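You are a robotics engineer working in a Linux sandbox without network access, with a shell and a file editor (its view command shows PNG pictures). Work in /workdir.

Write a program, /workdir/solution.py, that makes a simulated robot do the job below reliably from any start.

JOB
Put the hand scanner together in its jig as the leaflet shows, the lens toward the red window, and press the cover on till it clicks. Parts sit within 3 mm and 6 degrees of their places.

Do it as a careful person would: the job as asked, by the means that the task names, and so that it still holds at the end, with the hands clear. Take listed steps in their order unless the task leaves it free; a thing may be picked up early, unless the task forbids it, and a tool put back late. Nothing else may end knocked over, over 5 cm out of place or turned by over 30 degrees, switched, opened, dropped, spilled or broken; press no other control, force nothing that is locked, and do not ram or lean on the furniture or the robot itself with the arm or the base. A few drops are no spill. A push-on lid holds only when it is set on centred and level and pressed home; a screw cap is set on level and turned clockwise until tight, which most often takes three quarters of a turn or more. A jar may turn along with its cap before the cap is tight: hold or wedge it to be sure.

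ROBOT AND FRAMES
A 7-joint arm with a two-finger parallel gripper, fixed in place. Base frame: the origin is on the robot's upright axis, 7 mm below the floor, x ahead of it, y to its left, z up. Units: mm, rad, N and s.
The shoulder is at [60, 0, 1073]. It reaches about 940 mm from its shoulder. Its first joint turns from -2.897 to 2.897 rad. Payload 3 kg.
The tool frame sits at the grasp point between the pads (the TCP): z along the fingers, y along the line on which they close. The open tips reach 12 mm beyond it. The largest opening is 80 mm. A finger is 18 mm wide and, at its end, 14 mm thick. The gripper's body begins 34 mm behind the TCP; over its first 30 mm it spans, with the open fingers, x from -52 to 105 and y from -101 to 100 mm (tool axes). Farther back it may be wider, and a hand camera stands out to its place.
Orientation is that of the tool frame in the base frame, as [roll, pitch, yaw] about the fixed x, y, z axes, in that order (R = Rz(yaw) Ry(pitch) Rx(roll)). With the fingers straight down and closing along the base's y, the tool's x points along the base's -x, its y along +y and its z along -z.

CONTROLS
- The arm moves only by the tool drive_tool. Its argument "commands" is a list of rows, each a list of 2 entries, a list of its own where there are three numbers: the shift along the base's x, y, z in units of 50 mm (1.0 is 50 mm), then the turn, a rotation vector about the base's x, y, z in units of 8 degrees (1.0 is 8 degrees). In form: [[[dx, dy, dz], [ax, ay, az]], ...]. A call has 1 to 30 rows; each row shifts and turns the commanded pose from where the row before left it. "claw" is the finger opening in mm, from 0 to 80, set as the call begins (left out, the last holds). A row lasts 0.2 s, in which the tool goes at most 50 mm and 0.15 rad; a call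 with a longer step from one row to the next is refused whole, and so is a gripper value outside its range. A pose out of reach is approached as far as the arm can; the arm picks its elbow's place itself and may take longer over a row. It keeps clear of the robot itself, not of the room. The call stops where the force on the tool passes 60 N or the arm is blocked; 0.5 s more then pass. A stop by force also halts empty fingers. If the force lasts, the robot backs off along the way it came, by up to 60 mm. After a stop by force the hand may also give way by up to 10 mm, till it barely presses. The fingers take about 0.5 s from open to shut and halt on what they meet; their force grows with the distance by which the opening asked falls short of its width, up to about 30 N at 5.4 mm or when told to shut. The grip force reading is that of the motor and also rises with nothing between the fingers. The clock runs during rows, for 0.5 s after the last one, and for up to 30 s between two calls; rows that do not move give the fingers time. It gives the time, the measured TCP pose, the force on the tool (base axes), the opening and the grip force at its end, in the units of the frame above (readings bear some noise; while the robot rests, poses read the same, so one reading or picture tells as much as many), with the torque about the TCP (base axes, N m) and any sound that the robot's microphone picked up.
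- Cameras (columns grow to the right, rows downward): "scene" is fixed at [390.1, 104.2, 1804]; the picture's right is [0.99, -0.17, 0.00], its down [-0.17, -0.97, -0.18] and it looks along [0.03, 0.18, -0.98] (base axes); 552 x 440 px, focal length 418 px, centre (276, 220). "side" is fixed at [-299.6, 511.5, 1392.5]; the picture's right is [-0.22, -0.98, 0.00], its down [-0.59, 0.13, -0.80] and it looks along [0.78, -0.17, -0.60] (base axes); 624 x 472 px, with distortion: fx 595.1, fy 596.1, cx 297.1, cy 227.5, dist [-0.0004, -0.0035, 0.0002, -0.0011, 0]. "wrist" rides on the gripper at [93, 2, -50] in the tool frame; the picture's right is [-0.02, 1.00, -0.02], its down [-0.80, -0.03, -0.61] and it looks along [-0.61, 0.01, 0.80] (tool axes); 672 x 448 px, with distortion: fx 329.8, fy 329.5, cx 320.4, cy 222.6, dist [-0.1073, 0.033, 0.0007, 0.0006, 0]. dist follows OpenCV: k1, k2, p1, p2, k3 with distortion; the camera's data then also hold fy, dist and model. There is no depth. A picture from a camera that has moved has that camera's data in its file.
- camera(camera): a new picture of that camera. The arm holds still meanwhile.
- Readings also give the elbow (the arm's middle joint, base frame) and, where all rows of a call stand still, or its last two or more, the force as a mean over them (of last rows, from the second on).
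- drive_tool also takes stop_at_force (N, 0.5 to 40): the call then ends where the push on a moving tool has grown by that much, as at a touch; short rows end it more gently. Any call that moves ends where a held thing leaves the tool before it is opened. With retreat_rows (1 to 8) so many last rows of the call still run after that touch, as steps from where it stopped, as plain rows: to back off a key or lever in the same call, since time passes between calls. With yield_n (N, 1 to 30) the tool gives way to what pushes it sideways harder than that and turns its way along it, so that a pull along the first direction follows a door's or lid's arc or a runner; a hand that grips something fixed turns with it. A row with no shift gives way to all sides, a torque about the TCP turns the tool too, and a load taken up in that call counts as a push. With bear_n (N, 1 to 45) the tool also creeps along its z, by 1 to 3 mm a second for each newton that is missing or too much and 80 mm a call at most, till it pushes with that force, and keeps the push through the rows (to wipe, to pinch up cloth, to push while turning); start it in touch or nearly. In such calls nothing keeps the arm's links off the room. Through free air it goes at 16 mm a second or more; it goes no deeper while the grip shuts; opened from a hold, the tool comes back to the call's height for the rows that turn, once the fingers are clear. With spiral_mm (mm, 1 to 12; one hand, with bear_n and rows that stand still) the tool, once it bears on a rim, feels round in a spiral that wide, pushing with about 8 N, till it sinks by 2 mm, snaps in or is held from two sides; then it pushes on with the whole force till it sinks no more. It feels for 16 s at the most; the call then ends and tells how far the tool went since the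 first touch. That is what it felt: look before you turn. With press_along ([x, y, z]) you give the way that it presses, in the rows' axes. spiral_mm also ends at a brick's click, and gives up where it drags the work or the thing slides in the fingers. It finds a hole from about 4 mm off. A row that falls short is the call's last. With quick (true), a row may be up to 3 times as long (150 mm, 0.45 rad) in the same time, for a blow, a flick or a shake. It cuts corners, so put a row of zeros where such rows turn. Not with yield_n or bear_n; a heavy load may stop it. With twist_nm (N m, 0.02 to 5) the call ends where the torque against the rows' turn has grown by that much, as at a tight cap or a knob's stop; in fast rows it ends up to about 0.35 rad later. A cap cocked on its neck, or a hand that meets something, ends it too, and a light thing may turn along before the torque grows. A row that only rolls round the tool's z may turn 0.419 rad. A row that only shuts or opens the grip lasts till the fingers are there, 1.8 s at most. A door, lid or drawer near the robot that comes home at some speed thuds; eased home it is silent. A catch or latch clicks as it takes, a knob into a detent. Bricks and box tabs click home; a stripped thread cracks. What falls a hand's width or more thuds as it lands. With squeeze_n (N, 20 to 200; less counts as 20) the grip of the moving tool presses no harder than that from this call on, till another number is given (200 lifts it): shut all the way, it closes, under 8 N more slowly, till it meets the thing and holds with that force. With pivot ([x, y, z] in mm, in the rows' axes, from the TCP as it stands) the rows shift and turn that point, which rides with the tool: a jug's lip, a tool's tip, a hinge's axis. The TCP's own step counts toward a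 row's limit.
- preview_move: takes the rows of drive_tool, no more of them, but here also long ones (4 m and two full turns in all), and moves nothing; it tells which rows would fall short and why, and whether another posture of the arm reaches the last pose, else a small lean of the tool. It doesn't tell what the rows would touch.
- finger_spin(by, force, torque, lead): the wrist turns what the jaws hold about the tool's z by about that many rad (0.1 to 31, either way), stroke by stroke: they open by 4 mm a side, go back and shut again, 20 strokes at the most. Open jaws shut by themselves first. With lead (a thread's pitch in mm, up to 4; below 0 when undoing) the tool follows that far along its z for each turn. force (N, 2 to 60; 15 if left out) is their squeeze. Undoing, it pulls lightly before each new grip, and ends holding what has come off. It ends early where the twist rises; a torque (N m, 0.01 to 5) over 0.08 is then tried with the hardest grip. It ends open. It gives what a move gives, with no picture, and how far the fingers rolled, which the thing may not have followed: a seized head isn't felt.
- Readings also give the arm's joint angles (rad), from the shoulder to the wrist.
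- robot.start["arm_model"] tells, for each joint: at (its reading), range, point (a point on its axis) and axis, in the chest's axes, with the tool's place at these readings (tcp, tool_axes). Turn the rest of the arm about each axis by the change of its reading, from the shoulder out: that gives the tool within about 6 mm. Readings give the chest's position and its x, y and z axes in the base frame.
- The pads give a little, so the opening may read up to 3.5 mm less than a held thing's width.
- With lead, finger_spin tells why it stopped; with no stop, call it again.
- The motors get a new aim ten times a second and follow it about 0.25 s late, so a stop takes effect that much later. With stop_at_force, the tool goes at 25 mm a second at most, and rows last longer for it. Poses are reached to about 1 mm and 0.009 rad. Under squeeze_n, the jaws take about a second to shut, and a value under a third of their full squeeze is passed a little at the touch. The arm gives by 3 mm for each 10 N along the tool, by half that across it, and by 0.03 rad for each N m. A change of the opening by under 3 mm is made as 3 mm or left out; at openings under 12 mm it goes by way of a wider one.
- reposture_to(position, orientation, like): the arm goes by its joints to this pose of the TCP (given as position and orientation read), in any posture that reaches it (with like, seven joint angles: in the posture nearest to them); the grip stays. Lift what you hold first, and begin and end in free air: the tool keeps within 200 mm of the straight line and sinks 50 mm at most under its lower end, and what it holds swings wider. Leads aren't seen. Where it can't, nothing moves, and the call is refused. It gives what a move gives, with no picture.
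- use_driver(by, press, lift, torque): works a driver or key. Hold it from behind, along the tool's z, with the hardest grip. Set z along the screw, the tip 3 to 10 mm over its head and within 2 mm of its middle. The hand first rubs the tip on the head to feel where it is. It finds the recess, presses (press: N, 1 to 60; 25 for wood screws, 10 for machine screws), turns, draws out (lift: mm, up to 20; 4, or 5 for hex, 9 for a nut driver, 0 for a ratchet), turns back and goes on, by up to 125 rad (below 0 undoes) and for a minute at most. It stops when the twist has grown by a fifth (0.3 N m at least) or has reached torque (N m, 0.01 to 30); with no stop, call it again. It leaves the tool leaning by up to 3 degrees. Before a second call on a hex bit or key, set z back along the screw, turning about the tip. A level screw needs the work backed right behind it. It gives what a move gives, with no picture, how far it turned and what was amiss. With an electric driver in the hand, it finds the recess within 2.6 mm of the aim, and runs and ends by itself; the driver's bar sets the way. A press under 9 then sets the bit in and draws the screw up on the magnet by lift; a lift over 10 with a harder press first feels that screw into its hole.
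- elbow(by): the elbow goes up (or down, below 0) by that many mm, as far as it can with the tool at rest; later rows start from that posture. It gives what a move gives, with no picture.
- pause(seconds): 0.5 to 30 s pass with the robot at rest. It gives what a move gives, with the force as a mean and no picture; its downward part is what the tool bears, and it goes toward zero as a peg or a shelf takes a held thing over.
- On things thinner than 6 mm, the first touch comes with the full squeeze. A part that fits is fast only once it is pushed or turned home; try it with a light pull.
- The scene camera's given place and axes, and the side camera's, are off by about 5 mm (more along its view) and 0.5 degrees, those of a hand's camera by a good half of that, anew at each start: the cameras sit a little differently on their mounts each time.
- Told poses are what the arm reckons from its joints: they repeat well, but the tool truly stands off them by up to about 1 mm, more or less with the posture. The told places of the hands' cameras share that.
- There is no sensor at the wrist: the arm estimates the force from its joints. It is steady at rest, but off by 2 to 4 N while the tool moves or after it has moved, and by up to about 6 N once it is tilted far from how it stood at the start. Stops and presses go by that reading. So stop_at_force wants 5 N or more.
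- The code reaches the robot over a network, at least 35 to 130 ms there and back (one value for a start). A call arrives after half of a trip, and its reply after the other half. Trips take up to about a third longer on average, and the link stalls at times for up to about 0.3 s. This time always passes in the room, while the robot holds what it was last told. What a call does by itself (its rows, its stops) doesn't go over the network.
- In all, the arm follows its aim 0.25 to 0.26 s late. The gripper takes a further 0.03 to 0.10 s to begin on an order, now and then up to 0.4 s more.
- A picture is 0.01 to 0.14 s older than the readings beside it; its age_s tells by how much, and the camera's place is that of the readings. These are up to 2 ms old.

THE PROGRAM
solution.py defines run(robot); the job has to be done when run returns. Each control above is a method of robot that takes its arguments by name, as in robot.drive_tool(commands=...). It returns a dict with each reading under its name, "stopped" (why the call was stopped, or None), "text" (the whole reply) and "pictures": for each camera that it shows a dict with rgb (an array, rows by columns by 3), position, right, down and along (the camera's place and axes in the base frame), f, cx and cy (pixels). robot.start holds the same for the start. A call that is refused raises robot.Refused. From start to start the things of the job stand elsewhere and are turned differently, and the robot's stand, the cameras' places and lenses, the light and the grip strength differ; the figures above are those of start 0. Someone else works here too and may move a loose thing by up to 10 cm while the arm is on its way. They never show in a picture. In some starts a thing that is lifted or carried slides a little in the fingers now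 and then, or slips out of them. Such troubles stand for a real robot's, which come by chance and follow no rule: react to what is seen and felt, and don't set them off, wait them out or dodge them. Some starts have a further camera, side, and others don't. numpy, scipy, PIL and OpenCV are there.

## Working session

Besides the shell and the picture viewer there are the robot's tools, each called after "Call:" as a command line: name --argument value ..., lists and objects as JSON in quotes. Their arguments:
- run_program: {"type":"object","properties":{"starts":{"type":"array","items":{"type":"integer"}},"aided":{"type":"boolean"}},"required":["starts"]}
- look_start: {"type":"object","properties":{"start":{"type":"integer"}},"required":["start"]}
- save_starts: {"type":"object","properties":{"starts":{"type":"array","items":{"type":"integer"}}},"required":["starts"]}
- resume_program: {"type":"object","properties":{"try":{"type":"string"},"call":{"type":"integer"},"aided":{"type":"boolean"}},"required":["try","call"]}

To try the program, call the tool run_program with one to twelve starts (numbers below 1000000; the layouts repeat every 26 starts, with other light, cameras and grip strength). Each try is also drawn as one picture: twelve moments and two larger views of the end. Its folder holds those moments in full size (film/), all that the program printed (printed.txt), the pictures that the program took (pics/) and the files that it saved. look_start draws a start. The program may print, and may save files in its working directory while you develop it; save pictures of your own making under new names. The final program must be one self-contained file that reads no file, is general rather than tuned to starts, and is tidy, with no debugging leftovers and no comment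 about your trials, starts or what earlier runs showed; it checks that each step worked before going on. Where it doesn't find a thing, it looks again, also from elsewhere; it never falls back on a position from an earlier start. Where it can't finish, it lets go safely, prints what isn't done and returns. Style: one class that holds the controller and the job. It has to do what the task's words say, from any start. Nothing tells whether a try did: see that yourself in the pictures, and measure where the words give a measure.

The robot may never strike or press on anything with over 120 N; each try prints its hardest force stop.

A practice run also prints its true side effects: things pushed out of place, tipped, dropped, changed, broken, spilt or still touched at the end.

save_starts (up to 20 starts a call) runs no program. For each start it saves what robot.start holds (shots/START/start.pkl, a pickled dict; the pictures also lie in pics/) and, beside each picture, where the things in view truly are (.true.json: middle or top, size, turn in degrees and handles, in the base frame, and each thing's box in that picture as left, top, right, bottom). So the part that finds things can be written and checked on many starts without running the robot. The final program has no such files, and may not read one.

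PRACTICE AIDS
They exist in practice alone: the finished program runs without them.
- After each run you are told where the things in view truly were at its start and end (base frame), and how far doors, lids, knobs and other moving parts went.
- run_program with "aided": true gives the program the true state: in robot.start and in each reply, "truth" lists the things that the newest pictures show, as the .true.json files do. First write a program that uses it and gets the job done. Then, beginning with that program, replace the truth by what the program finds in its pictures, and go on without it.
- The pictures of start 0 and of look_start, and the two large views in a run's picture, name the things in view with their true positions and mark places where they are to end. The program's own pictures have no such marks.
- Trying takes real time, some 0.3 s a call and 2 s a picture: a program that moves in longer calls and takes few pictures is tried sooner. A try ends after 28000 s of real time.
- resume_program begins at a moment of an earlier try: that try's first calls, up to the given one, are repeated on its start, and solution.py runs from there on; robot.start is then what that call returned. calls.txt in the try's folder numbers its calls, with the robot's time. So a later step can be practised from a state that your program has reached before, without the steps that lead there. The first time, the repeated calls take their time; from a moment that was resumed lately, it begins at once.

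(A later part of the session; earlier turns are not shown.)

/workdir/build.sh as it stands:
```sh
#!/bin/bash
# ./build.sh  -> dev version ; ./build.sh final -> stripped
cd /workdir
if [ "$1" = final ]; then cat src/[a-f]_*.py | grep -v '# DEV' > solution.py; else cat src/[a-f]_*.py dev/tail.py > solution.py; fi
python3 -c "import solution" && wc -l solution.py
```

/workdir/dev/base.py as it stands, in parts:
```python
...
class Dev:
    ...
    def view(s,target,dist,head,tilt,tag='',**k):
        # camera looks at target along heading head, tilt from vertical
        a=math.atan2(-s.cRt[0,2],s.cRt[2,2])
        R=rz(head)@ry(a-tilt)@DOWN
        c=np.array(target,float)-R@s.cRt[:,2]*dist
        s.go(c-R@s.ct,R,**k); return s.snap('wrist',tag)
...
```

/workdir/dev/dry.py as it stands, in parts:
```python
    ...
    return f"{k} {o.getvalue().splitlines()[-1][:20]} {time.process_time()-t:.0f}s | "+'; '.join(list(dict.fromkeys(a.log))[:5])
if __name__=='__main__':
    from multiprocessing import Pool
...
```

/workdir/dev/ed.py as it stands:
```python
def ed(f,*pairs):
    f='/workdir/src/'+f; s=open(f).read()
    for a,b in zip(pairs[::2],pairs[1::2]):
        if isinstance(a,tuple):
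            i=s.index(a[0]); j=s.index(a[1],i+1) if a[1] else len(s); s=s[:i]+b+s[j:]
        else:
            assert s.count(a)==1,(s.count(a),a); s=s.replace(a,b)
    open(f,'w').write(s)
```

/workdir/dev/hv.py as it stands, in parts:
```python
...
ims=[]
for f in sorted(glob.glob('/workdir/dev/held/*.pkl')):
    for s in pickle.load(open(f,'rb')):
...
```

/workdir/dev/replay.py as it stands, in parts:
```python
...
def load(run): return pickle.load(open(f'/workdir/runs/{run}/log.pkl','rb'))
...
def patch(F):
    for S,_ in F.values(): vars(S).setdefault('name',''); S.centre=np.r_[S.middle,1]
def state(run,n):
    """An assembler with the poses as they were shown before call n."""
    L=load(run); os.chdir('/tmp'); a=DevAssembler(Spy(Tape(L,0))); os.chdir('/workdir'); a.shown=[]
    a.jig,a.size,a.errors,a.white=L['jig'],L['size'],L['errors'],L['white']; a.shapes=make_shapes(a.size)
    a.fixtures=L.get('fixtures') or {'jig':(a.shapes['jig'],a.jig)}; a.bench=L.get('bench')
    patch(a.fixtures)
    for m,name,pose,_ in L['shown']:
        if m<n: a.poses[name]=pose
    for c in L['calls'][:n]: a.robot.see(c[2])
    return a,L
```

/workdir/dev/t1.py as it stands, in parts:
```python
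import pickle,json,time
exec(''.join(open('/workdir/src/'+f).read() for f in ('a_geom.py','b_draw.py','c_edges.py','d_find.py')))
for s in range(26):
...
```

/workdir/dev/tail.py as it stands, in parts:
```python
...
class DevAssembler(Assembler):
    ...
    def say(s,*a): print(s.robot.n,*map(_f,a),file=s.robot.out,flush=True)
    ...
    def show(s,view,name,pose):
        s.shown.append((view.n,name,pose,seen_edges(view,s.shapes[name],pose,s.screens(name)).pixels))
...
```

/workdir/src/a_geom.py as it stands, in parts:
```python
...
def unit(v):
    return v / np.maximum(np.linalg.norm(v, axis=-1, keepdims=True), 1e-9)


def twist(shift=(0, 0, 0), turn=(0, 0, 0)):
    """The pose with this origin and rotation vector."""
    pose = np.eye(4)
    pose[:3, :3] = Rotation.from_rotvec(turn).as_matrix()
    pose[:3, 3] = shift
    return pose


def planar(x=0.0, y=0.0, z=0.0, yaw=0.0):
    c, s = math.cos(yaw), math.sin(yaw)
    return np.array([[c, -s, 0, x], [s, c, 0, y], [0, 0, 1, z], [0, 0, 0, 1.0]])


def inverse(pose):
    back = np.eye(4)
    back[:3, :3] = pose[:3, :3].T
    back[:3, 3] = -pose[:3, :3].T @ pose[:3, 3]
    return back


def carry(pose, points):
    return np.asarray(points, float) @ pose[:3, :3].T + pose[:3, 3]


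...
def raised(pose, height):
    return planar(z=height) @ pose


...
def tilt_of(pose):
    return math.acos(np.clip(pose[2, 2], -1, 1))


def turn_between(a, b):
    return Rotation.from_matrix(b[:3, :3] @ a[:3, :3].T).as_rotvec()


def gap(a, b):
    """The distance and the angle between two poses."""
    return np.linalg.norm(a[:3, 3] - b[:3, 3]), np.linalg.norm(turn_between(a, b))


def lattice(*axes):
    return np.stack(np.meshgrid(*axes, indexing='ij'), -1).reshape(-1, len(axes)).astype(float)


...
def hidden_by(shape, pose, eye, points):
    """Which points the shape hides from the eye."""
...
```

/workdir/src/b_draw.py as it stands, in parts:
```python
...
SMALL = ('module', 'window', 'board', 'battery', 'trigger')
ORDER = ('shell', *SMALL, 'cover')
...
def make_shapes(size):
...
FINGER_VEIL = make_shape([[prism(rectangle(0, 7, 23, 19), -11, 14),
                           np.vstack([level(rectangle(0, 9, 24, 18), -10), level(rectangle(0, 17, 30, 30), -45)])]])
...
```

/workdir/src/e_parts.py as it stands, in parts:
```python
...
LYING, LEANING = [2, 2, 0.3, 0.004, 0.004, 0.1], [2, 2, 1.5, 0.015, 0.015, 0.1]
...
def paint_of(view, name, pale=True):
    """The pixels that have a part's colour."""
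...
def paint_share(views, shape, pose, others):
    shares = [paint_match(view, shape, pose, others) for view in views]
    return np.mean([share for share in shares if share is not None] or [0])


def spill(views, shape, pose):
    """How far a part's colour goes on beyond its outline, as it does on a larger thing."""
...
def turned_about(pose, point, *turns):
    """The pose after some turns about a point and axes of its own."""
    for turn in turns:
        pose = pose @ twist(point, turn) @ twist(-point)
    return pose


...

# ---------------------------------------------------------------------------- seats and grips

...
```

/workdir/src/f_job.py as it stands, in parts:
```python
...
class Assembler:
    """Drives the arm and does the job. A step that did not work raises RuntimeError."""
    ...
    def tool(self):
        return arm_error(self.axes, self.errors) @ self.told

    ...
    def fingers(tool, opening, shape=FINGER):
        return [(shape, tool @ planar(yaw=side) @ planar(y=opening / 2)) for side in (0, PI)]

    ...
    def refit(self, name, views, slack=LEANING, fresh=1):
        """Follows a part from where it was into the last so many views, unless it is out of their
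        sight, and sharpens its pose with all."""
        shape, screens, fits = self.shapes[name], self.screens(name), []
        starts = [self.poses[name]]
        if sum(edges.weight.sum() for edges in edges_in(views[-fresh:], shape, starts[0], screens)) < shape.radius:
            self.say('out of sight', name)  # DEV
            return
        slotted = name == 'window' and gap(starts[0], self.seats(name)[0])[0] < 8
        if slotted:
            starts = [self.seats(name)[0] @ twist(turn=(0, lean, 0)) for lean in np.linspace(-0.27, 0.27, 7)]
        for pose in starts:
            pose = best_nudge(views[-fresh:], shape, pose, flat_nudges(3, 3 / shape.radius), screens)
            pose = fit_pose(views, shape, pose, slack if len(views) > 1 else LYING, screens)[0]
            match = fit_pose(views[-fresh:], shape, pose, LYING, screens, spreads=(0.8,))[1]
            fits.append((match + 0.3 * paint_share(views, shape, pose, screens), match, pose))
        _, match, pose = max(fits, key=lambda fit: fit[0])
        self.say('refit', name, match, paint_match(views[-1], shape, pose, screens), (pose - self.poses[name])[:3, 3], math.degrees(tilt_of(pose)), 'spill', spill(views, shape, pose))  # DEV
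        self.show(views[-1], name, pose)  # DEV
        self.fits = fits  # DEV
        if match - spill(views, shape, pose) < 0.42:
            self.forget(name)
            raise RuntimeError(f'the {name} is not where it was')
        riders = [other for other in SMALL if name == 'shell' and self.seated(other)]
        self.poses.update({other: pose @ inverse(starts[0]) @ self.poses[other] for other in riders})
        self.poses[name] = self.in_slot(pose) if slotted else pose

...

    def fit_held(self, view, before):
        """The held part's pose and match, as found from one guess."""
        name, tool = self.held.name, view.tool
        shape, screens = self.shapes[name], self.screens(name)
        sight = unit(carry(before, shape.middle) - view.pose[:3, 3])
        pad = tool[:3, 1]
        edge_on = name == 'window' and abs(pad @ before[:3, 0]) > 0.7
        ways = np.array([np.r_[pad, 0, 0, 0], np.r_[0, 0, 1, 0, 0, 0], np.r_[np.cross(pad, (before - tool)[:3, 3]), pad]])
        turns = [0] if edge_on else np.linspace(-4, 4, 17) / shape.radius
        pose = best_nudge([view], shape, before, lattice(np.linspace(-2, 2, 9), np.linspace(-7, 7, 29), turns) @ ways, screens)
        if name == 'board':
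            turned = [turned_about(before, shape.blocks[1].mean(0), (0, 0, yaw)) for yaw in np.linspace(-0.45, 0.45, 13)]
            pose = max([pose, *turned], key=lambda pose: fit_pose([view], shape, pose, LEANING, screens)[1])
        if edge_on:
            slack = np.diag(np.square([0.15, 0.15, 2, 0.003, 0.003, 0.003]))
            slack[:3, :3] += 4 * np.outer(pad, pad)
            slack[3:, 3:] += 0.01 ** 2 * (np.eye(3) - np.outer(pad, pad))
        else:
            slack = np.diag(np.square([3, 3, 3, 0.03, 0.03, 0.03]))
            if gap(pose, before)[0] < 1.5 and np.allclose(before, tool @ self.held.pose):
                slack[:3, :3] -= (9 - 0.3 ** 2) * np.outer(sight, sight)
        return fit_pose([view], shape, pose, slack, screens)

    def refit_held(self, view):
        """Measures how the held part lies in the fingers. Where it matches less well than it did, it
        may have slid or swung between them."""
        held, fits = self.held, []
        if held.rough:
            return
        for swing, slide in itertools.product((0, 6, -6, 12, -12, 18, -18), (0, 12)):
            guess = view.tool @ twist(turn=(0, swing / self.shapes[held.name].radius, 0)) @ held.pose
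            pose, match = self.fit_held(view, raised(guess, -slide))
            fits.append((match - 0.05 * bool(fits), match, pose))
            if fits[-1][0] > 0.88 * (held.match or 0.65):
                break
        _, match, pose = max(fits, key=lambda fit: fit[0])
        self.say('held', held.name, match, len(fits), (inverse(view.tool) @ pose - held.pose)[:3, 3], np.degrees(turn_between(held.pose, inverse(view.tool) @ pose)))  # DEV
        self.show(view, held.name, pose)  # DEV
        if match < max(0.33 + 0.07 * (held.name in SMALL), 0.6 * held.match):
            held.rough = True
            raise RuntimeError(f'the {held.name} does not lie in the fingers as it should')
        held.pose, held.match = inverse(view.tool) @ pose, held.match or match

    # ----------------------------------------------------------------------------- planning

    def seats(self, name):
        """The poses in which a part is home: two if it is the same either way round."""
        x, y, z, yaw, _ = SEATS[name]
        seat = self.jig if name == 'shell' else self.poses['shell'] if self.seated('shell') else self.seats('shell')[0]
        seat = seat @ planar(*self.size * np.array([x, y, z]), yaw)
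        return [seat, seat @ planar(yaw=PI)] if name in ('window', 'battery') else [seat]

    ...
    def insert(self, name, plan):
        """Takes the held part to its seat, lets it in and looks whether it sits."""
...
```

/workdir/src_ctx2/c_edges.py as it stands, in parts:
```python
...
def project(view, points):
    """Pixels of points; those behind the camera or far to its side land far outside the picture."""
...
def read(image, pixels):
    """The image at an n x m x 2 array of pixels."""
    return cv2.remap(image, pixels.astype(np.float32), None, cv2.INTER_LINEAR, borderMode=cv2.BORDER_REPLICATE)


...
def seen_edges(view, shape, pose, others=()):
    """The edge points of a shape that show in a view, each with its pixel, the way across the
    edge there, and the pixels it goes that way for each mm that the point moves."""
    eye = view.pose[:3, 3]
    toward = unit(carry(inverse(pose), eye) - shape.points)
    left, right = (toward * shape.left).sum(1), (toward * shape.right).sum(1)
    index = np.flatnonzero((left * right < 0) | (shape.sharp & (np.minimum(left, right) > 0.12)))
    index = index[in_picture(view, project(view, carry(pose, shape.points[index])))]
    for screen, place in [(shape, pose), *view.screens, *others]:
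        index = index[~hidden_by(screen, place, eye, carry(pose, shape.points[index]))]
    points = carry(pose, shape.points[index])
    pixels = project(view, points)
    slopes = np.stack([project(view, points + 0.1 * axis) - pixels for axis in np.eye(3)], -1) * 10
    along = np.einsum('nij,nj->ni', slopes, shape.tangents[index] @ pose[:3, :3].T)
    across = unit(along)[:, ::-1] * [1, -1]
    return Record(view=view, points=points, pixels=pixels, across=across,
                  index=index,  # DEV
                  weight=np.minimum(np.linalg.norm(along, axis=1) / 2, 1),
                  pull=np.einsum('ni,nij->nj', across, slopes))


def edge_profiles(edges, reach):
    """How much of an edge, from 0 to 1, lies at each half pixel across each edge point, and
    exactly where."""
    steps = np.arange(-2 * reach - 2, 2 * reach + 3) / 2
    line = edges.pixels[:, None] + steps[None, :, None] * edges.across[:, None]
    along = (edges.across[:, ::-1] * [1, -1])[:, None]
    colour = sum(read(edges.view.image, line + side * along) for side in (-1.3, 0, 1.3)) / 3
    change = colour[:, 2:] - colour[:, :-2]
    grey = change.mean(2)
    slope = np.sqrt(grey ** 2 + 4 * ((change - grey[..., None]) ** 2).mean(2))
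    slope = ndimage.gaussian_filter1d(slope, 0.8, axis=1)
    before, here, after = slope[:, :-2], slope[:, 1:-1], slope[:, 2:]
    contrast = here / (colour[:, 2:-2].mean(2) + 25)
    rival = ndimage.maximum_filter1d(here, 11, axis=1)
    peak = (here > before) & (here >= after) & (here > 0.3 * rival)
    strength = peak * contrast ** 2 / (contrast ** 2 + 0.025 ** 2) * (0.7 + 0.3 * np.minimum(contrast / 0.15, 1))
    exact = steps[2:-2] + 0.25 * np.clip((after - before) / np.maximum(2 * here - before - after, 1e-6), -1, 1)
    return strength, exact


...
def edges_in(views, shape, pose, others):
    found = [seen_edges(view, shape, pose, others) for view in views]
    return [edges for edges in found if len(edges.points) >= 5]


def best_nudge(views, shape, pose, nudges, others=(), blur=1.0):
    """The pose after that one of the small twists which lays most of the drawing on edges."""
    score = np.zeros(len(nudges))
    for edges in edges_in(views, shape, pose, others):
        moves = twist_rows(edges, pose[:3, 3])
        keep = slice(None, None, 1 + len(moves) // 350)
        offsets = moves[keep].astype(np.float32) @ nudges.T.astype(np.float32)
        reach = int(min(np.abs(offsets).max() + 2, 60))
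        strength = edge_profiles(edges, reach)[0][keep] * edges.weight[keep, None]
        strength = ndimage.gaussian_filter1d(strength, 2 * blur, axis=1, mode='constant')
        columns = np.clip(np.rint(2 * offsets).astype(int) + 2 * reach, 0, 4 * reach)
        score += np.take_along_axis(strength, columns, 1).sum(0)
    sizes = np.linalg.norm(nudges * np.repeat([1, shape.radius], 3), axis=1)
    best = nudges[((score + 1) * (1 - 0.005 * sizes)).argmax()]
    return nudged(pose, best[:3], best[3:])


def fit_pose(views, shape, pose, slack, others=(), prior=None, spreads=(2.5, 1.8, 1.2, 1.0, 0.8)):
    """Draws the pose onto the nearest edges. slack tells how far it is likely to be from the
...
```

View /workdir/v/a.png

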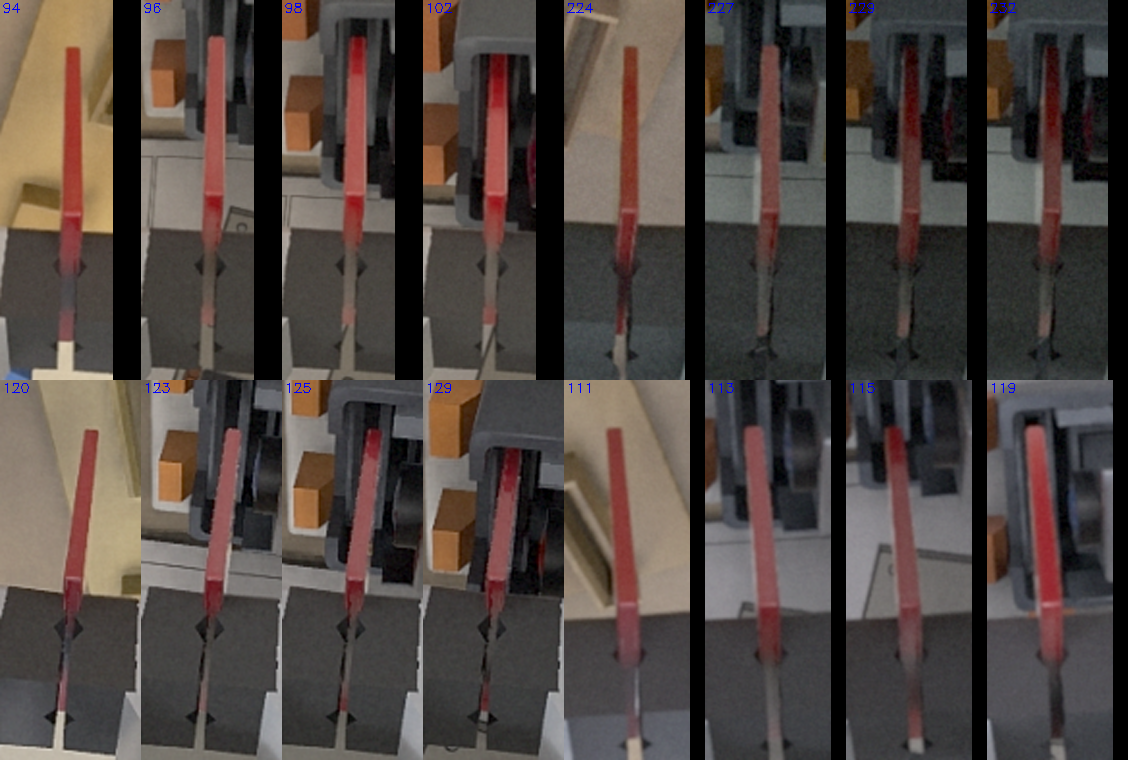

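```bash
cd /workdir/dev; export OMP_NUM_THREADS=1 OPENBLAS_NUM_THREADS=1; cat > hev.py <<'E'
# hev.py [names]: replays the held-part fits of held/*.pkl with the present code
from replay import *
import glob, multiprocessing as mp
def one(f):
    out=[]; a=None
    for s in pickle.load(open(f,'rb')):
        name=s['name']
        if sys.argv[1:] and name not in sys.argv[1:]: continue
        if a is None:
            a=Assembler.__new__(Assembler); a.size=s['size']; a.shapes=make_shapes(a.size); a.show=lambda *x:None
            a.fixtures={'jig':(a.shapes['jig'],s['fixtures']['jig']),'leaflet':s['leaflet']}; patch(a.fixtures)
            if 'tray' in s['fixtures']: a.fixtures['tray']=(a.shapes['tray'],s['fixtures']['tray'])
        said=[]; a.say=lambda *x:said.append(x)
        a.poses=dict(s['poses']); a.held=Record(name=name,pose=s['pose'],rough=False,match=0.0,width=0); M=a.shapes[name].middle; rows=[]
        for v in s['views']:
            v.image=cv2.GaussianBlur(v.rgb.astype(np.float32),(0,0),0.6); v.tones=cv2.cvtColor(np.float32(v.image/s['white']),cv2.COLOR_RGB2HSV); v.screens=[(FINGER_VEIL,p) for p in v.screens]
            t=v.truth.get(name)
            try: a.refit_held(v); bad=''
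            except RuntimeError: bad='X'; a.held.rough=False
            P=v.tool@a.held.pose
            if t:
                te=math.degrees(tilt_of(P))-t['tilt']
                if name=='window': te=(te+45)%90-45
                rows.append((np.linalg.norm(carry(P,M)-t['centre']),te,said[-1][2],said[-1][3],bad,carry(inverse(v.tool),carry(P,M))-carry(inverse(v.tool),t['centre'])))
        out.append((s['run'],name,s['grip'],rows))
    return out
if __name__=='__main__':
    R=sum(mp.Pool(2).map(one,sorted(glob.glob('/workdir/dev/held/*.pkl')),1),[])
    for run,name,n,rows in R:
        if rows and (max(r[0] for r in rows)>2.4 or max(abs(r[1]) for r in rows)>3.5 or any(r[4] for r in rows)):
            print(run[:3]+'_'+run[9:],name,n,' | '.join('%.1f %.0f m%.2f/%d%s'%r[:5] for r in rows[:6]))
    for name in ORDER:
        E=np.array([r[:2] for x in R if x[1]==name for r in x[3] if r[0]<15])
        if len(E): print(name,len(E),'rms',np.sqrt((E**2).mean(0)).round(2).tolist(),'xyz',np.array([r[5] for x in R if x[1]==name for r in x[3] if r[0]<15]).mean(0), 'tries',np.mean([r[3] for x in R if x[1]==name for r in x[3]]).round(1))
E
time python3 hev.py; sed -n 325,393p ../src/e_parts.py; grep -n "FINGER_VEIL" -A3 ../src/b_draw.py | head; grep -n "def hidden_by" -A22 ../src/a_geom.py
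```

```text
019_19 window 107 4.7 -1 m0.81/1 | 1.7 -1 m0.79/1 | 0.8 1 m0.85/1 | 1.9 -1 m0.85/1
019_23 board 145 1.6 4 m0.61/1 | 1.6 -2 m0.70/1 | 1.6 -1 m0.59/1 | 1.1 1 m0.62/1
019_25 window 107 1.2 -1 m0.82/1 | 0.9 0 m0.81/1 | 0.9 0 m0.84/1 | 4.0 0 m0.80/1
019_7 window 128 0.6 -7 m0.86/1 | 0.6 -1 m0.87/1
019_7 window 210 38.5 35 m0.48/14
020_1 window 171 0.8 -0 m0.86/1 | 7.1 8 m0.76/14
020_1 trigger 499 1.3 -6 m0.40/14 | 0.6 -7 m0.63/1
020_2 window 165 6.5 0 m0.60/1 | 1.1 1 m0.83/1 | 0.9 0 m0.86/1 | 1.0 0 m0.87/1
022_4 cover 478 3.1 4 m0.43/14 | 1.7 -2 m0.39/1
023_26 window 86 1.9 0 m0.88/1 | 1.6 -0 m0.78/1 | 1.5 0 m0.85/1 | 2.4 -0 m0.87/1
023_26 trigger 189 0.7 1 m0.73/1 | 1.6 7 m0.66/1 | 0.7 -0 m0.71/3 | 1.3 0 m0.76/1
023_27 window 92 3.6 0 m0.81/1 | 0.5 -1 m0.82/1 | 0.8 -1 m0.88/1 | 0.6 -1 m0.90/1
023_30 window 222 7.6 -0 m0.75/1 | 5.8 14 m0.71/3 | 5.6 -13 m0.72/1 | 4.9 -14 m0.77/1 | 5.3 -16 m0.73/1 | 5.4 -17 m0.71/1
023_30 window 279 6.5 1 m0.68/1 | 0.9 -0 m0.80/1 | 0.9 -0 m0.85/1 | 0.6 -1 m0.82/1
023_33 window 88 3.3 -0 m0.82/1 | 1.0 -1 m0.71/14 | 0.9 -0 m0.77/1 | 1.0 0 m0.84/1
023_34 window 118 7.0 -0 m0.78/1 | 1.7 0 m0.88/1 | 1.5 0 m0.88/1 | 1.0 0 m0.89/1
023_34 trigger 256 1.9 -1 m0.58/1 | 20.4 -37 m0.26/14X
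023_35 window 109 0.8 0 m0.84/1 | 17.2 12 m0.77/14 | 33.4 26 m0.75/14 | 28.8 -25 m0.69/14 | 44.4 -13 m0.73/14
023_35 window 147 0.7 -13 m0.84/1 | 1.1 0 m0.78/1 | 5.8 13 m0.73/14 | 4.4 -9 m0.29/14X
023_35 window 183 4.6 0 m0.82/1 | 1.3 0 m0.72/14 | 1.3 0 m0.84/1 | 1.1 0 m0.85/1
023_36 trigger 200 2.3 2 m0.73/1 | 2.0 1 m0.70/1 | 2.4 -1 m0.69/1 | 2.7 -0 m0.68/1
023_37 board 141 1.1 0 m0.71/1 | 9.7 41 m0.67/14 | 6.0 -19 m0.64/14 | 6.2 -17 m0.67/1
shell 109 rms [1.02, 0.41] xyz [-0.   0.3 -0.1] tries 2.8
module 116 rms [1.07, 0.63] xyz [ 0.3  0.1 -0.2] tries 1.5
window 114 rms [2.64, 5.03] xyz [ 0.6  0.3 -0.5] tries 2.7
board 105 rms [1.7, 4.87] xyz [-0.1  0.3  0.2] tries 2.5
battery 104 rms [1.26, 0.9] xyz [ 0.2  0.1 -0.4] tries 1.7
trigger 106 rms [1.31, 1.63] xyz [ 0.4  0.  -0.5] tries 1.5
cover 91 rms [1.11, 0.57] xyz [ 0.1  0.2 -0.1] tries 1.2


def changed(record, **fields):
    return Record(**{**vars(record), **fields})


def cheapest(plans):
    return min([NO_PLAN, *plans], key=lambda plan: plan.cost)


def grip_faces(name):
    """Pairs of faces to grip: their middle, the turn that puts y across them, their distance, half
    their extent in x and z, the places along x to try, and how much a grip there is disliked."""
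    across, flat, along_handle = (0, 0, PI / 2), (PI / 2, 0, 0), (0, 0, PI / 2 + HANDLE_YAW)
    casing = [((-25.4, 6.2, 12.9), along_handle, 46, (12, 12.4), [0, -12, -23, -30, -45, -70], 0),
              ((22, 63.5, 12.9), (0, 0, 0), 58, (12, 12.4), [3, 10, 36], 1)]
    knob = [((0, -2.2, 9.7), (0, 0, yaw), 14.6, (7, 7.4), [0], 0) for yaw in np.arange(4) * PI / 4]
    return {'shell': casing, 'cover': casing,
            'module': [((2.8, 0, 27), across, 41.6, (10, 11.4), [0, -3, 3], 0),
                       ((0, 0, 19.5), (0, 0, 0), 27.3, (18, 19), [0, -7, 7], 0),
                       ((0, 0, 19.5), flat, 38.5, (18, 13.6), [0], 1)],
            'window': [((0, 0, 20.4), across, 3, (20.3, 20.3), [0, -8, 8], 0),
                       ((0, 0, 20.4), (0, 0, 0), 40.5, (1.5, 20.3), [0], 2),
                       ((0, 0, 20.4), flat, 40.5, (1.5, 20.3), [0], 2)],
            'board': knob + [((0, 0, 1.4), turn, width, (18, 0.9), [0], 3) for turn, width in (((0, 0, 0), 36.7), (across, 39.1))],
            'battery': [((0, 0, 20), across, 20.3, (35, 19.5), [0, -5, 5, -14, 14], 0),
                        ((0, 0, 20), (0, 0, 0), 70.4, (10, 19.5), [0], 2),
                        ((0, 0, 20), flat, 39, (10, 35), [0], 2)],
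            'trigger': [((17, -6.8, 13.7), (0, 0, 0), 22.6, (12, 13.1), [0, 3], 0),
                        ((12, -5.6, 13.7), (0, 0, 0), 25.2, (17, 13.1), [0, 6], 8),
                        ((10.9, 1.4, 13.7), (0, 0, PI / 2 + 0.127), 36, (7, 13.1), [-2], 2),
                        ((15, -6, 13.7), flat, 26.2, (14, 11), [0], 1)]}[name]


def make_grips(name, size):
    """Every way to hold a part: the tool's pose in the part's axes, the width, and a cost."""
    grips, pad = [], lattice(np.arange(-8.5, 9), [0], np.arange(-7.5, TIP))
    for middle, turn, width, half, places, cost in grip_faces(name):
        half, holds = size * np.array(half), []
        for pitch, place in itertools.product(np.arange(36) * PI / 18, size * np.array(places)):
            edge = 1 / max(abs(math.sin(pitch)) / half[0], abs(math.cos(pitch)) / half[1])
            slant = twist((place, 0, 0), (0, pitch, 0)) @ DOWN
            for bite in range(6, 21, 1 if width < 5 else 2):
                hold = slant @ planar(z=bite - edge - TIP)
                spots = carry(hold, pad)[:, [0, 2]] - (0 if name in SMALL else place, 0)
                share = (np.abs(spots) < np.maximum(half, 5)).all(1).mean()
                if share > 0.15:
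                    holds.append((hold, abs(hold[0, 3]) / 15 + 0.45 / share ** 2, False))
            if name == 'window' and width > 5 and abs(slant[0, 2]) > 0.5:
                corner = carry(slant, (9 * np.sign(round(slant[0, 0] * slant[0, 2], 3)), 0, TIP))
                holds += [(nudged(slant, (depth * np.sign(slant[0, 2]), 0, along) - corner), 6 - depth / 2, True)
                          for depth, along in itertools.product((-1, 0), (-11, 0, 11))]
        for (hold, extra, shallow), way in itertools.product(holds, (0, PI)):
            hold = twist(size * np.array(middle), turn) @ hold @ planar(yaw=way)
            grips.append(Record(approach=hold, hold=hold, span=size * width, width=size * width,
                                cost=cost + extra, shallow=shallow, rough=False))
    return grips


def rough_grips(shape, grips, pose):
    """The grips, approached askew and off centre with the fingers wider open, which then push a part
    that lies in this pose into line."""
    rough = []
    for grip in (grip for grip in grips if tilt_of(pose @ grip.hold @ DOWN) < 1):
        for skew, shift in lattice(np.linspace(-0.75, 0.75, 7), np.linspace(-1, 1, 5)):
            approach = inverse(pose) @ nudged(pose @ grip.hold, turn=(0, 0, skew)) @ planar(y=shift * (35 - grip.width / 2))
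            span = min(76, 2 * np.abs(carry(inverse(approach), shape.corners)[:, 1]).max())
            rough.append(changed(grip, approach=approach, span=span, cost=grip.cost + 6 * abs(skew) + 3 * abs(shift), rough=True))
    return rough
105:FINGER_VEIL = make_shape([[prism(rectangle(0, 7, 23, 19), -11, 14),
106-                           np.vstack([level(rectangle(0, 9, 24, 18), -10), level(rectangle(0, 17, 30, 30), -45)])]])
107-FINGER = make_shape([[prism(rectangle(0, 7, 18, 14), -8, 12.5)],
108-                     [np.vstack([level(rectangle(0, 9, 20, 15), -8), level(rectangle(0, 15, 22, 27), -36)])]], spacing=2.5)
183:def hidden_by(shape, pose, eye, points):
184-    """Which points the shape hides from the eye."""
185-    back = inverse(pose)
186-    eye, points = carry(back, eye), carry(back, points)
187-    rays = unit(eye - points)
188-    hidden = np.zeros(len(points), bool)
189-    near = np.linalg.norm(np.cross(shape.middle - points, rays), axis=1) < shape.radius
190-    if near.any():
191-        outside = points[near] @ shape.planes[:, :3].T + shape.planes[:, 3] + 0.03
192-        slope = rays[near] @ shape.planes[:, :3].T
193-        slope[np.abs(slope) < 1e-9] = 1e-9
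194-        meet = -outside / slope
195-        enter = np.maximum.reduceat(np.where(slope < 0, meet, 0), shape.starts, axis=1)
196-        leave = np.minimum.reduceat(np.where(slope > 0, meet, np.inf), shape.starts, axis=1)
197-        hidden[near] = (np.minimum(leave, np.linalg.norm(eye - points[near], axis=1)[:, None]) > np.maximum(enter, 0)).any(1)
198-    return hidden
199-
200-
201-def clearance(first, second, enough=15.0):
202-    """About how far two shapes, each with its pose, are apart; below zero where they overlap."""
203-    least, ((shape, pose), (other, place)) = enough, (first, second)
204-    if math.dist(pose.dot(shape.centre), place.dot(other.centre)) > shape.radius + other.radius + enough:
205-        return enough
real	0m50.408s
user	1m29.622s
sys	0m2.425s
```

```bash
cd /workdir; export OMP_NUM_THREADS=1 OPENBLAS_NUM_THREADS=1; cat > /tmp/e.py <<'E'
import sys; sys.path.insert(0,'dev')
from ed import ed
ed('f_job.py',
("    def fit_held(self, view, before):","    # ----------------------------------------------------------------------------- planning"),
'''    def refit_held(self, view):
        """Measures how the held part lies in the fingers. Where it matches less well than it did, it
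        may have slid or swung between them."""
        held, fits = self.held, []
        if held.rough:
            return
        shape, screens, before = self.shapes[held.name], self.screens(held.name), view.tool @ held.pose
        edge_on = held.name == 'window' and abs(held.pose[1, 0]) > 0.7
        for swing, slide in itertools.product((0, 6, -6, 12, -12, 18, -18), (0, 12)):
            guess = raised(view.tool @ twist(turn=(0, swing / shape.radius, 0)) @ held.pose, -slide)
            pose, match = fit_edge_on(view, shape, guess, screens) if edge_on else fit_held(view, shape, guess, screens, not fits)
            shown = min(1, edge_length([view], shape, pose, screens) / (1 + edge_length([view], shape, before, screens)))
            colour = 0.3 * paint_share([view], shape, pose, screens) - spill([view], shape, pose)
            fits.append((match * shown + colour - 0.05 * bool(fits) - 0.4 * gap(pose, before)[1], match, pose))
            if edge_on or len(fits) == 1 and match > 0.88 * (held.match or 0.65) and gap(pose, before)[1] < 0.06:
                break
        _, match, pose = max(fits, key=lambda fit: fit[0])
        self.say('held', held.name, match, len(fits), (inverse(view.tool) @ pose - held.pose)[:3, 3], np.degrees(turn_between(held.pose, inverse(view.tool) @ pose)))  # DEV
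        self.show(view, held.name, pose)  # DEV
        if match < max(0.33 + 0.07 * (held.name in SMALL), 0.6 * held.match):
            held.rough = True
            raise RuntimeError(f'the {held.name} does not lie in the fingers as it should')
        held.pose, held.match = inverse(view.tool) @ pose, held.match or match

''',
"if sum(edges.weight.sum() for edges in edges_in(views[-fresh:], shape, starts[0], screens)) < shape.radius:",
"if edge_length(views[-fresh:], shape, starts[0], screens) < shape.radius:")
ed('c_edges.py',"def best_nudge(",'''def edge_length(views, shape, pose, others):
    return sum(edges.weight.sum() for edges in edges_in(views, shape, pose, others))


def best_nudge(''')
ed('e_parts.py',"# ---------------------------------------------------------------------------- seats and grips",
'''def fit_held(view, shape, guess, others, likely):
    """The pose and match of a part in the fingers, as found from a guess. One picture hardly tells
    its distance, so that is kept from a likely guess."""
    pad, sight = view.tool[:3, 1], unit(carry(guess, shape.middle) - view.pose[:3, 3])
    ways = np.array([np.r_[pad, 0, 0, 0], np.r_[0, 0, 1, 0, 0, 0], np.r_[np.cross(pad, (guess - view.tool)[:3, 3]), pad]])
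    nudges = lattice(np.linspace(-2, 2, 9), np.linspace(-7, 7, 29), np.linspace(-3, 3, 13) / shape.radius) @ ways
    pose, slack = best_nudge([view], shape, guess, nudges, others), np.diag(np.square([3, 3, 3, 0.03, 0.03, 0.03]))
    if likely and gap(pose, guess)[0] < 1.5:
        slack[:3, :3] -= (3 ** 2 - 0.3 ** 2) * np.outer(sight, sight)
    return fit_pose([view], shape, pose, slack, others)


def fit_edge_on(view, shape, guess, others):
    """The pose and match of the window when it is held by its faces: a red line that ends at its foot."""
    pad, eye, slack = view.tool[:3, 1], view.pose[:3, 3], np.diag(np.square([0.15, 0.15, 0.5, 0.003, 0.003, 0.003]))
    slack[:3, :3] += 2 ** 2 * np.outer(pad, pad)
    slack[3:, 3:] += 0.01 ** 2 * (np.eye(3) - np.outer(pad, pad))
    pose = best_nudge([view], shape, guess, np.outer(np.linspace(-2, 2, 9), np.r_[pad, 0, 0, 0]), others)
    pose, heights = fit_pose([view], shape, pose, slack, others)[0], np.arange(10, -18, -0.25)
    line = carry(pose, lattice([0], [np.sign(carry(inverse(pose), eye)[1]) * shape.half[1]], heights))
    votes = read(np.float32(paint_of(view, shape.name)), project(view, line)[None])[0] - 0.5
    for screen, place in [*view.screens, *others]:
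        votes[hidden_by(screen, place, eye, line)] = 0
    return fit_pose([view], shape, pose @ planar(z=heights[(np.cumsum(votes) - 0.5 * np.abs(heights)).argmax()]), slack, others)


# ---------------------------------------------------------------------------- seats and grips''')
E
python3 /tmp/e.py; ./build.sh; cd dev; time python3 hev.py
```

```text
1913 solution.py
019_19 board 132 0.9 4 m0.58/14
019_23 board 145 1.6 4 m0.61/14 | 1.6 -2 m0.70/1 | 1.6 -1 m0.59/1 | 1.1 1 m0.62/1
019_25 board 131 1.5 3 m0.55/14 | 1.0 1 m0.60/1 | 1.7 1 m0.46/14 | 1.5 -4 m0.43/14 | 2.1 -1 m0.43/14
019_7 window 128 0.6 -7 m0.86/1 | 0.6 -1 m0.87/1
019_7 window 210 37.8 -0 m0.35/14X
020_1 trigger 499 1.3 -6 m0.40/14 | 1.3 0 m0.72/14
022_4 cover 478 3.8 2 m0.37/14 | 2.4 -1 m0.38/1
023_26 trigger 189 0.7 1 m0.73/1 | 1.6 7 m0.66/14 | 0.7 0 m0.71/14 | 1.3 0 m0.76/14
023_30 window 222 0.7 -0 m0.89/1 | 1.7 0 m0.65/1 | 1.7 -0 m0.81/1 | 1.5 -0 m0.82/1 | 2.1 -3 m0.72/1 | 2.7 -3 m0.78/1
023_34 trigger 256 1.9 -1 m0.58/1 | 20.4 -37 m0.20/14X
023_35 window 147 0.6 -13 m0.84/1 | 0.8 0 m0.75/1 | 1.3 1 m0.67/1 | 2.3 4 m0.19/1X
023_35 battery 309 1.2 0 m0.76/1 | 1.9 6 m0.82/14
023_36 trigger 200 2.3 2 m0.73/1 | 2.0 1 m0.70/1 | 2.4 -1 m0.69/1 | 2.7 -0 m0.68/1
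shell 109 rms [1.02, 0.4] xyz [-0.   0.3 -0.1] tries 2.8
module 116 rms [1.07, 0.63] xyz [ 0.3  0.1 -0.2] tries 1.6
window 118 rms [1.36, 1.73] xyz [ 0.2  0.4 -0.2] tries 1.2
board 105 rms [1.23, 1.3] xyz [-0.1  0.2 -0. ] tries 3.2
battery 104 rms [1.26, 1.06] xyz [ 0.2  0.1 -0.4] tries 2.0
trigger 106 rms [1.32, 1.49] xyz [ 0.4  0.  -0.5] tries 2.1
cover 91 rms [1.14, 0.43] xyz [ 0.1  0.2 -0.1] tries 1.4
real	0m38.801s
user	1m12.972s
sys	0m2.517s
```

```bash
cd /workdir; export OMP_NUM_THREADS=1 OPENBLAS_NUM_THREADS=1; cat > /tmp/e.py <<'E'
import sys; sys.path.insert(0,'dev')
from ed import ed
ed('f_job.py',"(0, 6, -6, 12, -12, 18, -18), (0, 12)","(0, 4, -4, 10, -10, 16, -16), (0, 12)",
"            pose, match = fit_edge_on(view, shape, guess, screens) if edge_on else fit_held(view, shape, guess, screens, not fits)\n",
"            pose, match = fit_edge_on(view, shape, guess, screens) if edge_on else fit_held(view, shape, guess, screens, swing)\n")
ed('e_parts.py',("def fit_held(","def fit_edge_on("),
'''def fit_held(view, shape, guess, others, swung):
    """The pose and match of a part in the fingers, as found from a guess. One picture hardly tells
    its distance, so that is kept from a close guess."""
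    pad, sight = view.tool[:3, 1], unit(carry(guess, shape.middle) - view.pose[:3, 3])
    ways = np.array([np.r_[pad, 0, 0, 0], np.r_[0, 0, 1, 0, 0, 0], np.r_[np.cross(pad, (guess - view.tool)[:3, 3]), pad]])
    nudges = lattice(np.linspace(-2, 2, 9), np.linspace(-7, 7, 29), np.linspace(-3, 3, 13) / shape.radius if swung else [0])
    pose, slack = best_nudge([view], shape, guess, nudges @ ways, others), np.diag(np.square([3, 3, 3, 0.03, 0.03, 0.03]))
    if shape.name == 'board':
        turned = [turned_about(guess, shape.blocks[1].mean(0), (0, 0, yaw)) for yaw in np.linspace(-0.45, 0.45, 13)]
        pose = max([pose, *turned], key=lambda pose: fit_pose([view], shape, pose, LEANING, others)[1])
    if gap(pose, guess)[0] < 1.5:
        slack[:3, :3] -= (3 ** 2 - 0.3 ** 2) * np.outer(sight, sight)
    return fit_pose([view], shape, pose, slack, others)


''')
E
python3 /tmp/e.py; ./build.sh; cd dev; time python3 hev.py
```

```text
1916 solution.py
019_7 window 128 0.6 -7 m0.86/1 | 0.6 -1 m0.87/1
019_7 window 210 37.8 -0 m0.37/14X
020_1 trigger 499 1.7 1 m0.38/14X | 2.3 1 m0.43/14
022_4 cover 478 3.8 2 m0.37/14 | 2.4 -1 m0.38/1
023_30 window 222 0.7 -0 m0.89/1 | 1.7 0 m0.65/1 | 1.7 -0 m0.81/1 | 1.5 -0 m0.82/1 | 2.1 -3 m0.72/1 | 2.7 -3 m0.78/1
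023_30 board 319 1.3 1 m0.57/14 | 1.3 -1 m0.63/1 | 2.2 -3 m0.59/14 | 2.7 2 m0.67/1
023_34 trigger 256 1.5 0 m0.71/1 | 20.3 -36 m0.20/14X
023_35 window 147 0.6 -13 m0.84/1 | 0.8 0 m0.75/1 | 1.3 1 m0.67/1 | 2.3 4 m0.19/1X
023_36 shell 36 2.5 0 m0.28/14X | 1.1 0 m0.32/14X | 1.1 0 m0.31/14X | 0.6 -0 m0.46/14 | 0.7 -0 m0.47/1
shell 109 rms [1.05, 0.37] xyz [-0.   0.4 -0.1] tries 3.1
module 116 rms [1.06, 0.51] xyz [ 0.3  0.1 -0.2] tries 1.4
window 118 rms [1.36, 1.73] xyz [ 0.2  0.4 -0.2] tries 1.2
board 105 rms [1.13, 0.88] xyz [-0.   0.3 -0.1] tries 2.9
battery 104 rms [1.19, 0.91] xyz [ 0.1  0.1 -0.4] tries 1.9
trigger 106 rms [1.29, 1.21] xyz [ 0.3  0.1 -0.4] tries 1.7
cover 91 rms [1.16, 0.43] xyz [ 0.1  0.2 -0.1] tries 1.6
real	1m0.123s
user	1m53.363s
sys	0m2.142s
```

```bash
cd /workdir/dev; export OMP_NUM_THREADS=1 OPENBLAS_NUM_THREADS=1; grep -v still ../runs/023_start36/say.txt | grep -A14 "PLAN shell" | cut -c1-150; grep -h "held shell" ../runs/023_start*/say.txt | awk '{printf "%s ", $4}'; python3 see.py 023_start36 33 46 shell
```

```text
27 PLAN shell 0.45 45.51 63.51 0 [-25.1 6.1 17.0] 0.00 76.20
30 refit shell 0.77 0.96 [-0.1 0.2 -0.4] 0.15 spill 0.00
32 refit shell 0.73 0.97 [0.1 0.1 0.1] 0.18 spill 0.00
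35 refit shell 0.44 None [0.0 0.0 0.0] 0.22 spill 0.00
36 grip 44.70 45.51 42.20 [0.3 -1.3 1.5]
38 held shell 0.51 14 [-0.0 -1.2 0.6] [-0.2 0.4 -0.2]
42 held shell 0.52 1 [-0.0 0.0 0.0] [-0.1 -0.1 -0.0]
44 held shell 0.52 1 [-0.0 0.0 0.0] [0.0 0.0 -0.0]
46 aimed [0.4 0.2 18.9] [-0.2 0.2 0.2]
47 lowered [0.3 0.4 7.7] True [-1.2 -1.0 0.1]
48 pushed [0.1 -0.0 4.0] [1.3 -1.5 -0.6]
49 held shell 0.52 1 [-0.4 0.5 0.5] [-1.7 -2.0 0.1]
51 aimed [0.4 0.4 18.3] [-0.1 0.1 0.0]
52 lowered [0.7 0.7 1.1] True [0.5 -1.3 0.6]
53 held shell 0.53 1 [0.0 0.0 0.1] [-0.2 0.0 0.0]
0.57 0.58 0.58 0.57 0.52 0.52 0.52 0.54 0.55 0.63 0.65 0.65 0.65 0.58 0.55 0.57 0.55 0.59 0.53 0.58 0.57 0.54 0.55 0.56 0.53 0.59 0.60 0.61 0.60 0.61 0.62 0.61 0.61 0.61 0.64 0.64 0.64 0.61 0.64 0.63 0.62 0.51 0.52 0.52 0.52 0.53 0.55 0.55 0.54 0.56 
```

View /workdir/v/a.png

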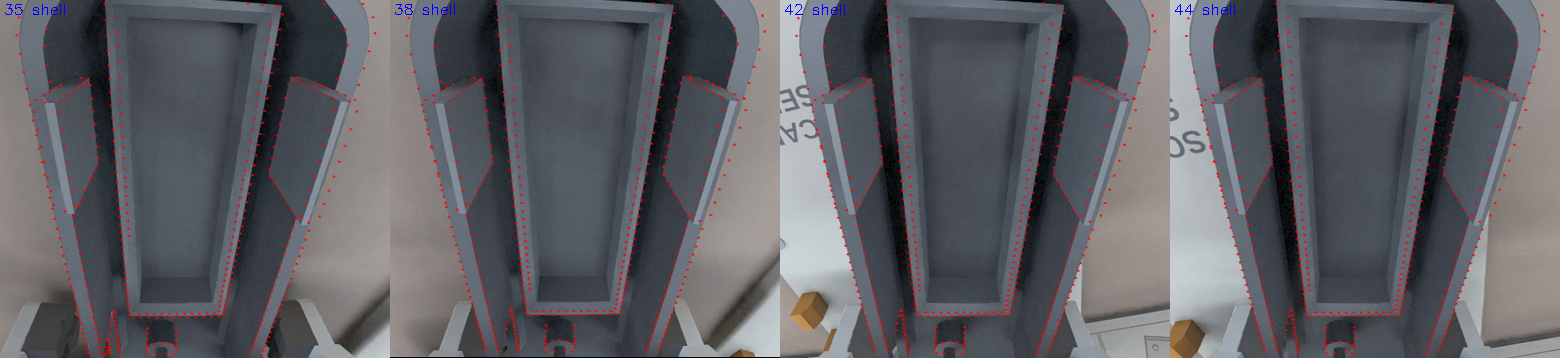

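```bash
cd /workdir; export OMP_NUM_THREADS=1 OPENBLAS_NUM_THREADS=1; cat > /tmp/e.py <<'E'
import sys; sys.path.insert(0,'dev')
from ed import ed
ed('c_edges.py','''    """The edge points of a shape that show in a view, each with its pixel, the way across the
    edge there, and the pixels it goes that way for each mm that the point moves."""''',
'''    """The edge points of a shape that show in a view, each with its pixel, a step across the edge
    (a pixel, or a third of a mm if that is more) and the steps it goes for each mm that it moves."""''',
'''    return Record(view=view, points=points, pixels=pixels, across=across,''',
'''    step = np.maximum(view.lens[0, 0] / np.linalg.norm(points - eye, axis=1, keepdims=True) / 3, 1)
    return Record(view=view, points=points, pixels=pixels, across=across * step,''',
"pull=np.einsum('ni,nij->nj', across, slopes))","pull=np.einsum('ni,nij->nj', across / step, slopes))",
"lies at each half pixel across","lies at each half step across")
E
python3 /tmp/e.py; ./build.sh; cd dev; sed -i "s/'tries',np.mean/'match',np.percentile([r[2] for x in R if x[1]==name for r in x[3]],[0,5,50]).round(2).tolist(),'tries',np.mean/" hev.py; time python3 hev.py
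```

```text
1917 solution.py
019_7 window 128 0.6 -7 m0.86/1 | 0.6 -1 m0.87/1
019_7 window 210 37.8 -0 m0.37/14X
022_4 cover 478 3.8 2 m0.37/14 | 2.4 -1 m0.39/1
023_30 window 222 0.7 -0 m0.90/1 | 1.7 0 m0.66/1 | 1.7 -0 m0.82/1 | 1.5 -0 m0.83/1 | 2.0 -3 m0.73/1 | 2.6 -3 m0.78/1
023_34 trigger 256 1.9 -0 m0.65/1 | 20.4 -37 m0.19/14X
023_35 window 147 0.6 -13 m0.83/1 | 0.8 0 m0.75/1 | 1.2 1 m0.68/1 | 2.3 4 m0.20/1X
shell 109 rms [1.03, 0.4] xyz [ 0.   0.3 -0.2] match [0.64, 0.64, 0.69] tries 1.4
module 116 rms [1.05, 0.51] xyz [ 0.3  0.1 -0.2] match [0.68, 0.74, 0.82] tries 1.6
window 118 rms [1.33, 1.73] xyz [ 0.2  0.4 -0.2] match [0.2, 0.7, 0.85] tries 1.2
board 105 rms [1.07, 0.91] xyz [-0.1  0.2 -0. ] match [0.44, 0.58, 0.69] tries 2.7
battery 104 rms [1.16, 0.88] xyz [ 0.1  0.1 -0.4] match [0.64, 0.73, 0.84] tries 1.6
trigger 106 rms [1.28, 1.21] xyz [ 0.3  0.  -0.4] match [0.19, 0.67, 0.76] tries 1.5
cover 91 rms [1.16, 0.43] xyz [ 0.1  0.2 -0.1] match [0.37, 0.75, 0.83] tries 1.4
real	0m54.174s
user	1m38.160s
sys	0m1.798s
```

```bash
cd /workdir/dev; export OMP_NUM_THREADS=1 OPENBLAS_NUM_THREADS=1; grep -n "across\|\.pull" ../src/d_find.py ../src/e_parts.py | grep -v "across," | head; cat fnd.py; time python3 fnd.py 023_37:board:164
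```

```text
../src/d_find.py:71:                         (edges.pull * (edges.points - pose[:3, 3])).sum(1) / size, -camera, -joints]
../src/e_parts.py:9:    changes most across it. Gives the place and the slant."""
../src/e_parts.py:365:    """Pairs of faces to grip: their middle, the turn that puts y across them, their distance, half
# fnd.py RUN:part:n[,n2..] ... : find offline on recorded views (n alone: the 3 views up to n; n+: 6); overlay in v/a.png
from replay import *
from mont import mont
import time
ims=[]
for arg in sys.argv[1:]:
    run,name,ns=arg.split(':'); k=6 if '+' in ns else 3; ns=list(map(int,ns.strip('+').split(','))); a,L=state(run.replace('_','_start'),ns[-1])
    a.poses={**L['first'],**a.poses}; last=a.poses.pop(name)
    for o,p in list(a.poses.items()):
        t=a.robot.truth.get(o)
        if t and np.linalg.norm(carry(p,a.shapes[o].middle)-t['centre'])>8: del a.poses[o]
    if len(ns)==1: ns=[n for n in cams(L) if n<=ns[0]][-k:]
    views=[a.develop(view_at(L,n)) for n in ns]; v=views[0]
    a.lost={name:nudged(last,on_level(v,v.lens[:2,2],a.jig[2,3]+15)[0]-carry(last,a.shapes[name].middle))}
    a.say=lambda *x:print('  ',*map(solution._f,x[2:]),f'{time.process_time()-t:.0f}s'); print(arg); t=time.process_time(); a.find(name,views)
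    for v in views[-3:]:
        P=a.poses.get(name); c=project(v,a.robot.truth[name]['centre'] if name in a.robot.truth else carry(P if P is not None else a.lost[name],a.shapes[name].middle)); r=int(a.shapes[name].radius*1.4+28); z=260/(2*r)
        im=cv2.warpAffine((255*(v.rgb[:,:,::-1]/255.)**.6).astype(np.uint8),np.array([[z,0,(r-c[0])*z],[0,z,(r-c[1])*z]]),(260,260),flags=cv2.INTER_CUBIC)
        for q in (seen_edges(v,a.shapes[name],P,a.screens(name)).pixels-c+r)*z if P is not None else (): cv2.circle(im,tuple(np.round(q*8).astype(int).tolist()),3,(0,0,255),-1,cv2.LINE_AA,3)
        ims.append(im)
mont(ims,6 if len(ims)>3 else 3,'/workdir/v/a.png')
023_37:board:164
   0.59 0 [true [10.5 11.8 -19.8] -179.7 17] 121.38 4s
   0.59 1 [true [10.5 11.8 -19.8] -179.7 17] 121.38 8s
real	0m8.927s
user	0m8.722s
sys	0m0.196s
```

```bash
cd /workdir; for r in runs/02[1-3]_start*; do awk -v r=$(basename $r) '$2=="found" && $1>30 {k=$1" "$3; if(!(k in L)) o[++n]=k; L[k]=$0} END{for(i=1;i<=n;i++) print r, L[o[i]]}' $r/say.txt; done | sed 's/_start/_/; s/found //; s/true //' | awk '!($1=="023_37" && $2>170) && !($1=="023_26" && $3=="shell" && $2>262) && !($1=="022_0" && $2>140)' | cut -c1-80 | paste - - | column -t -s$'\t'
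```

```text
bash: column: command not found
```

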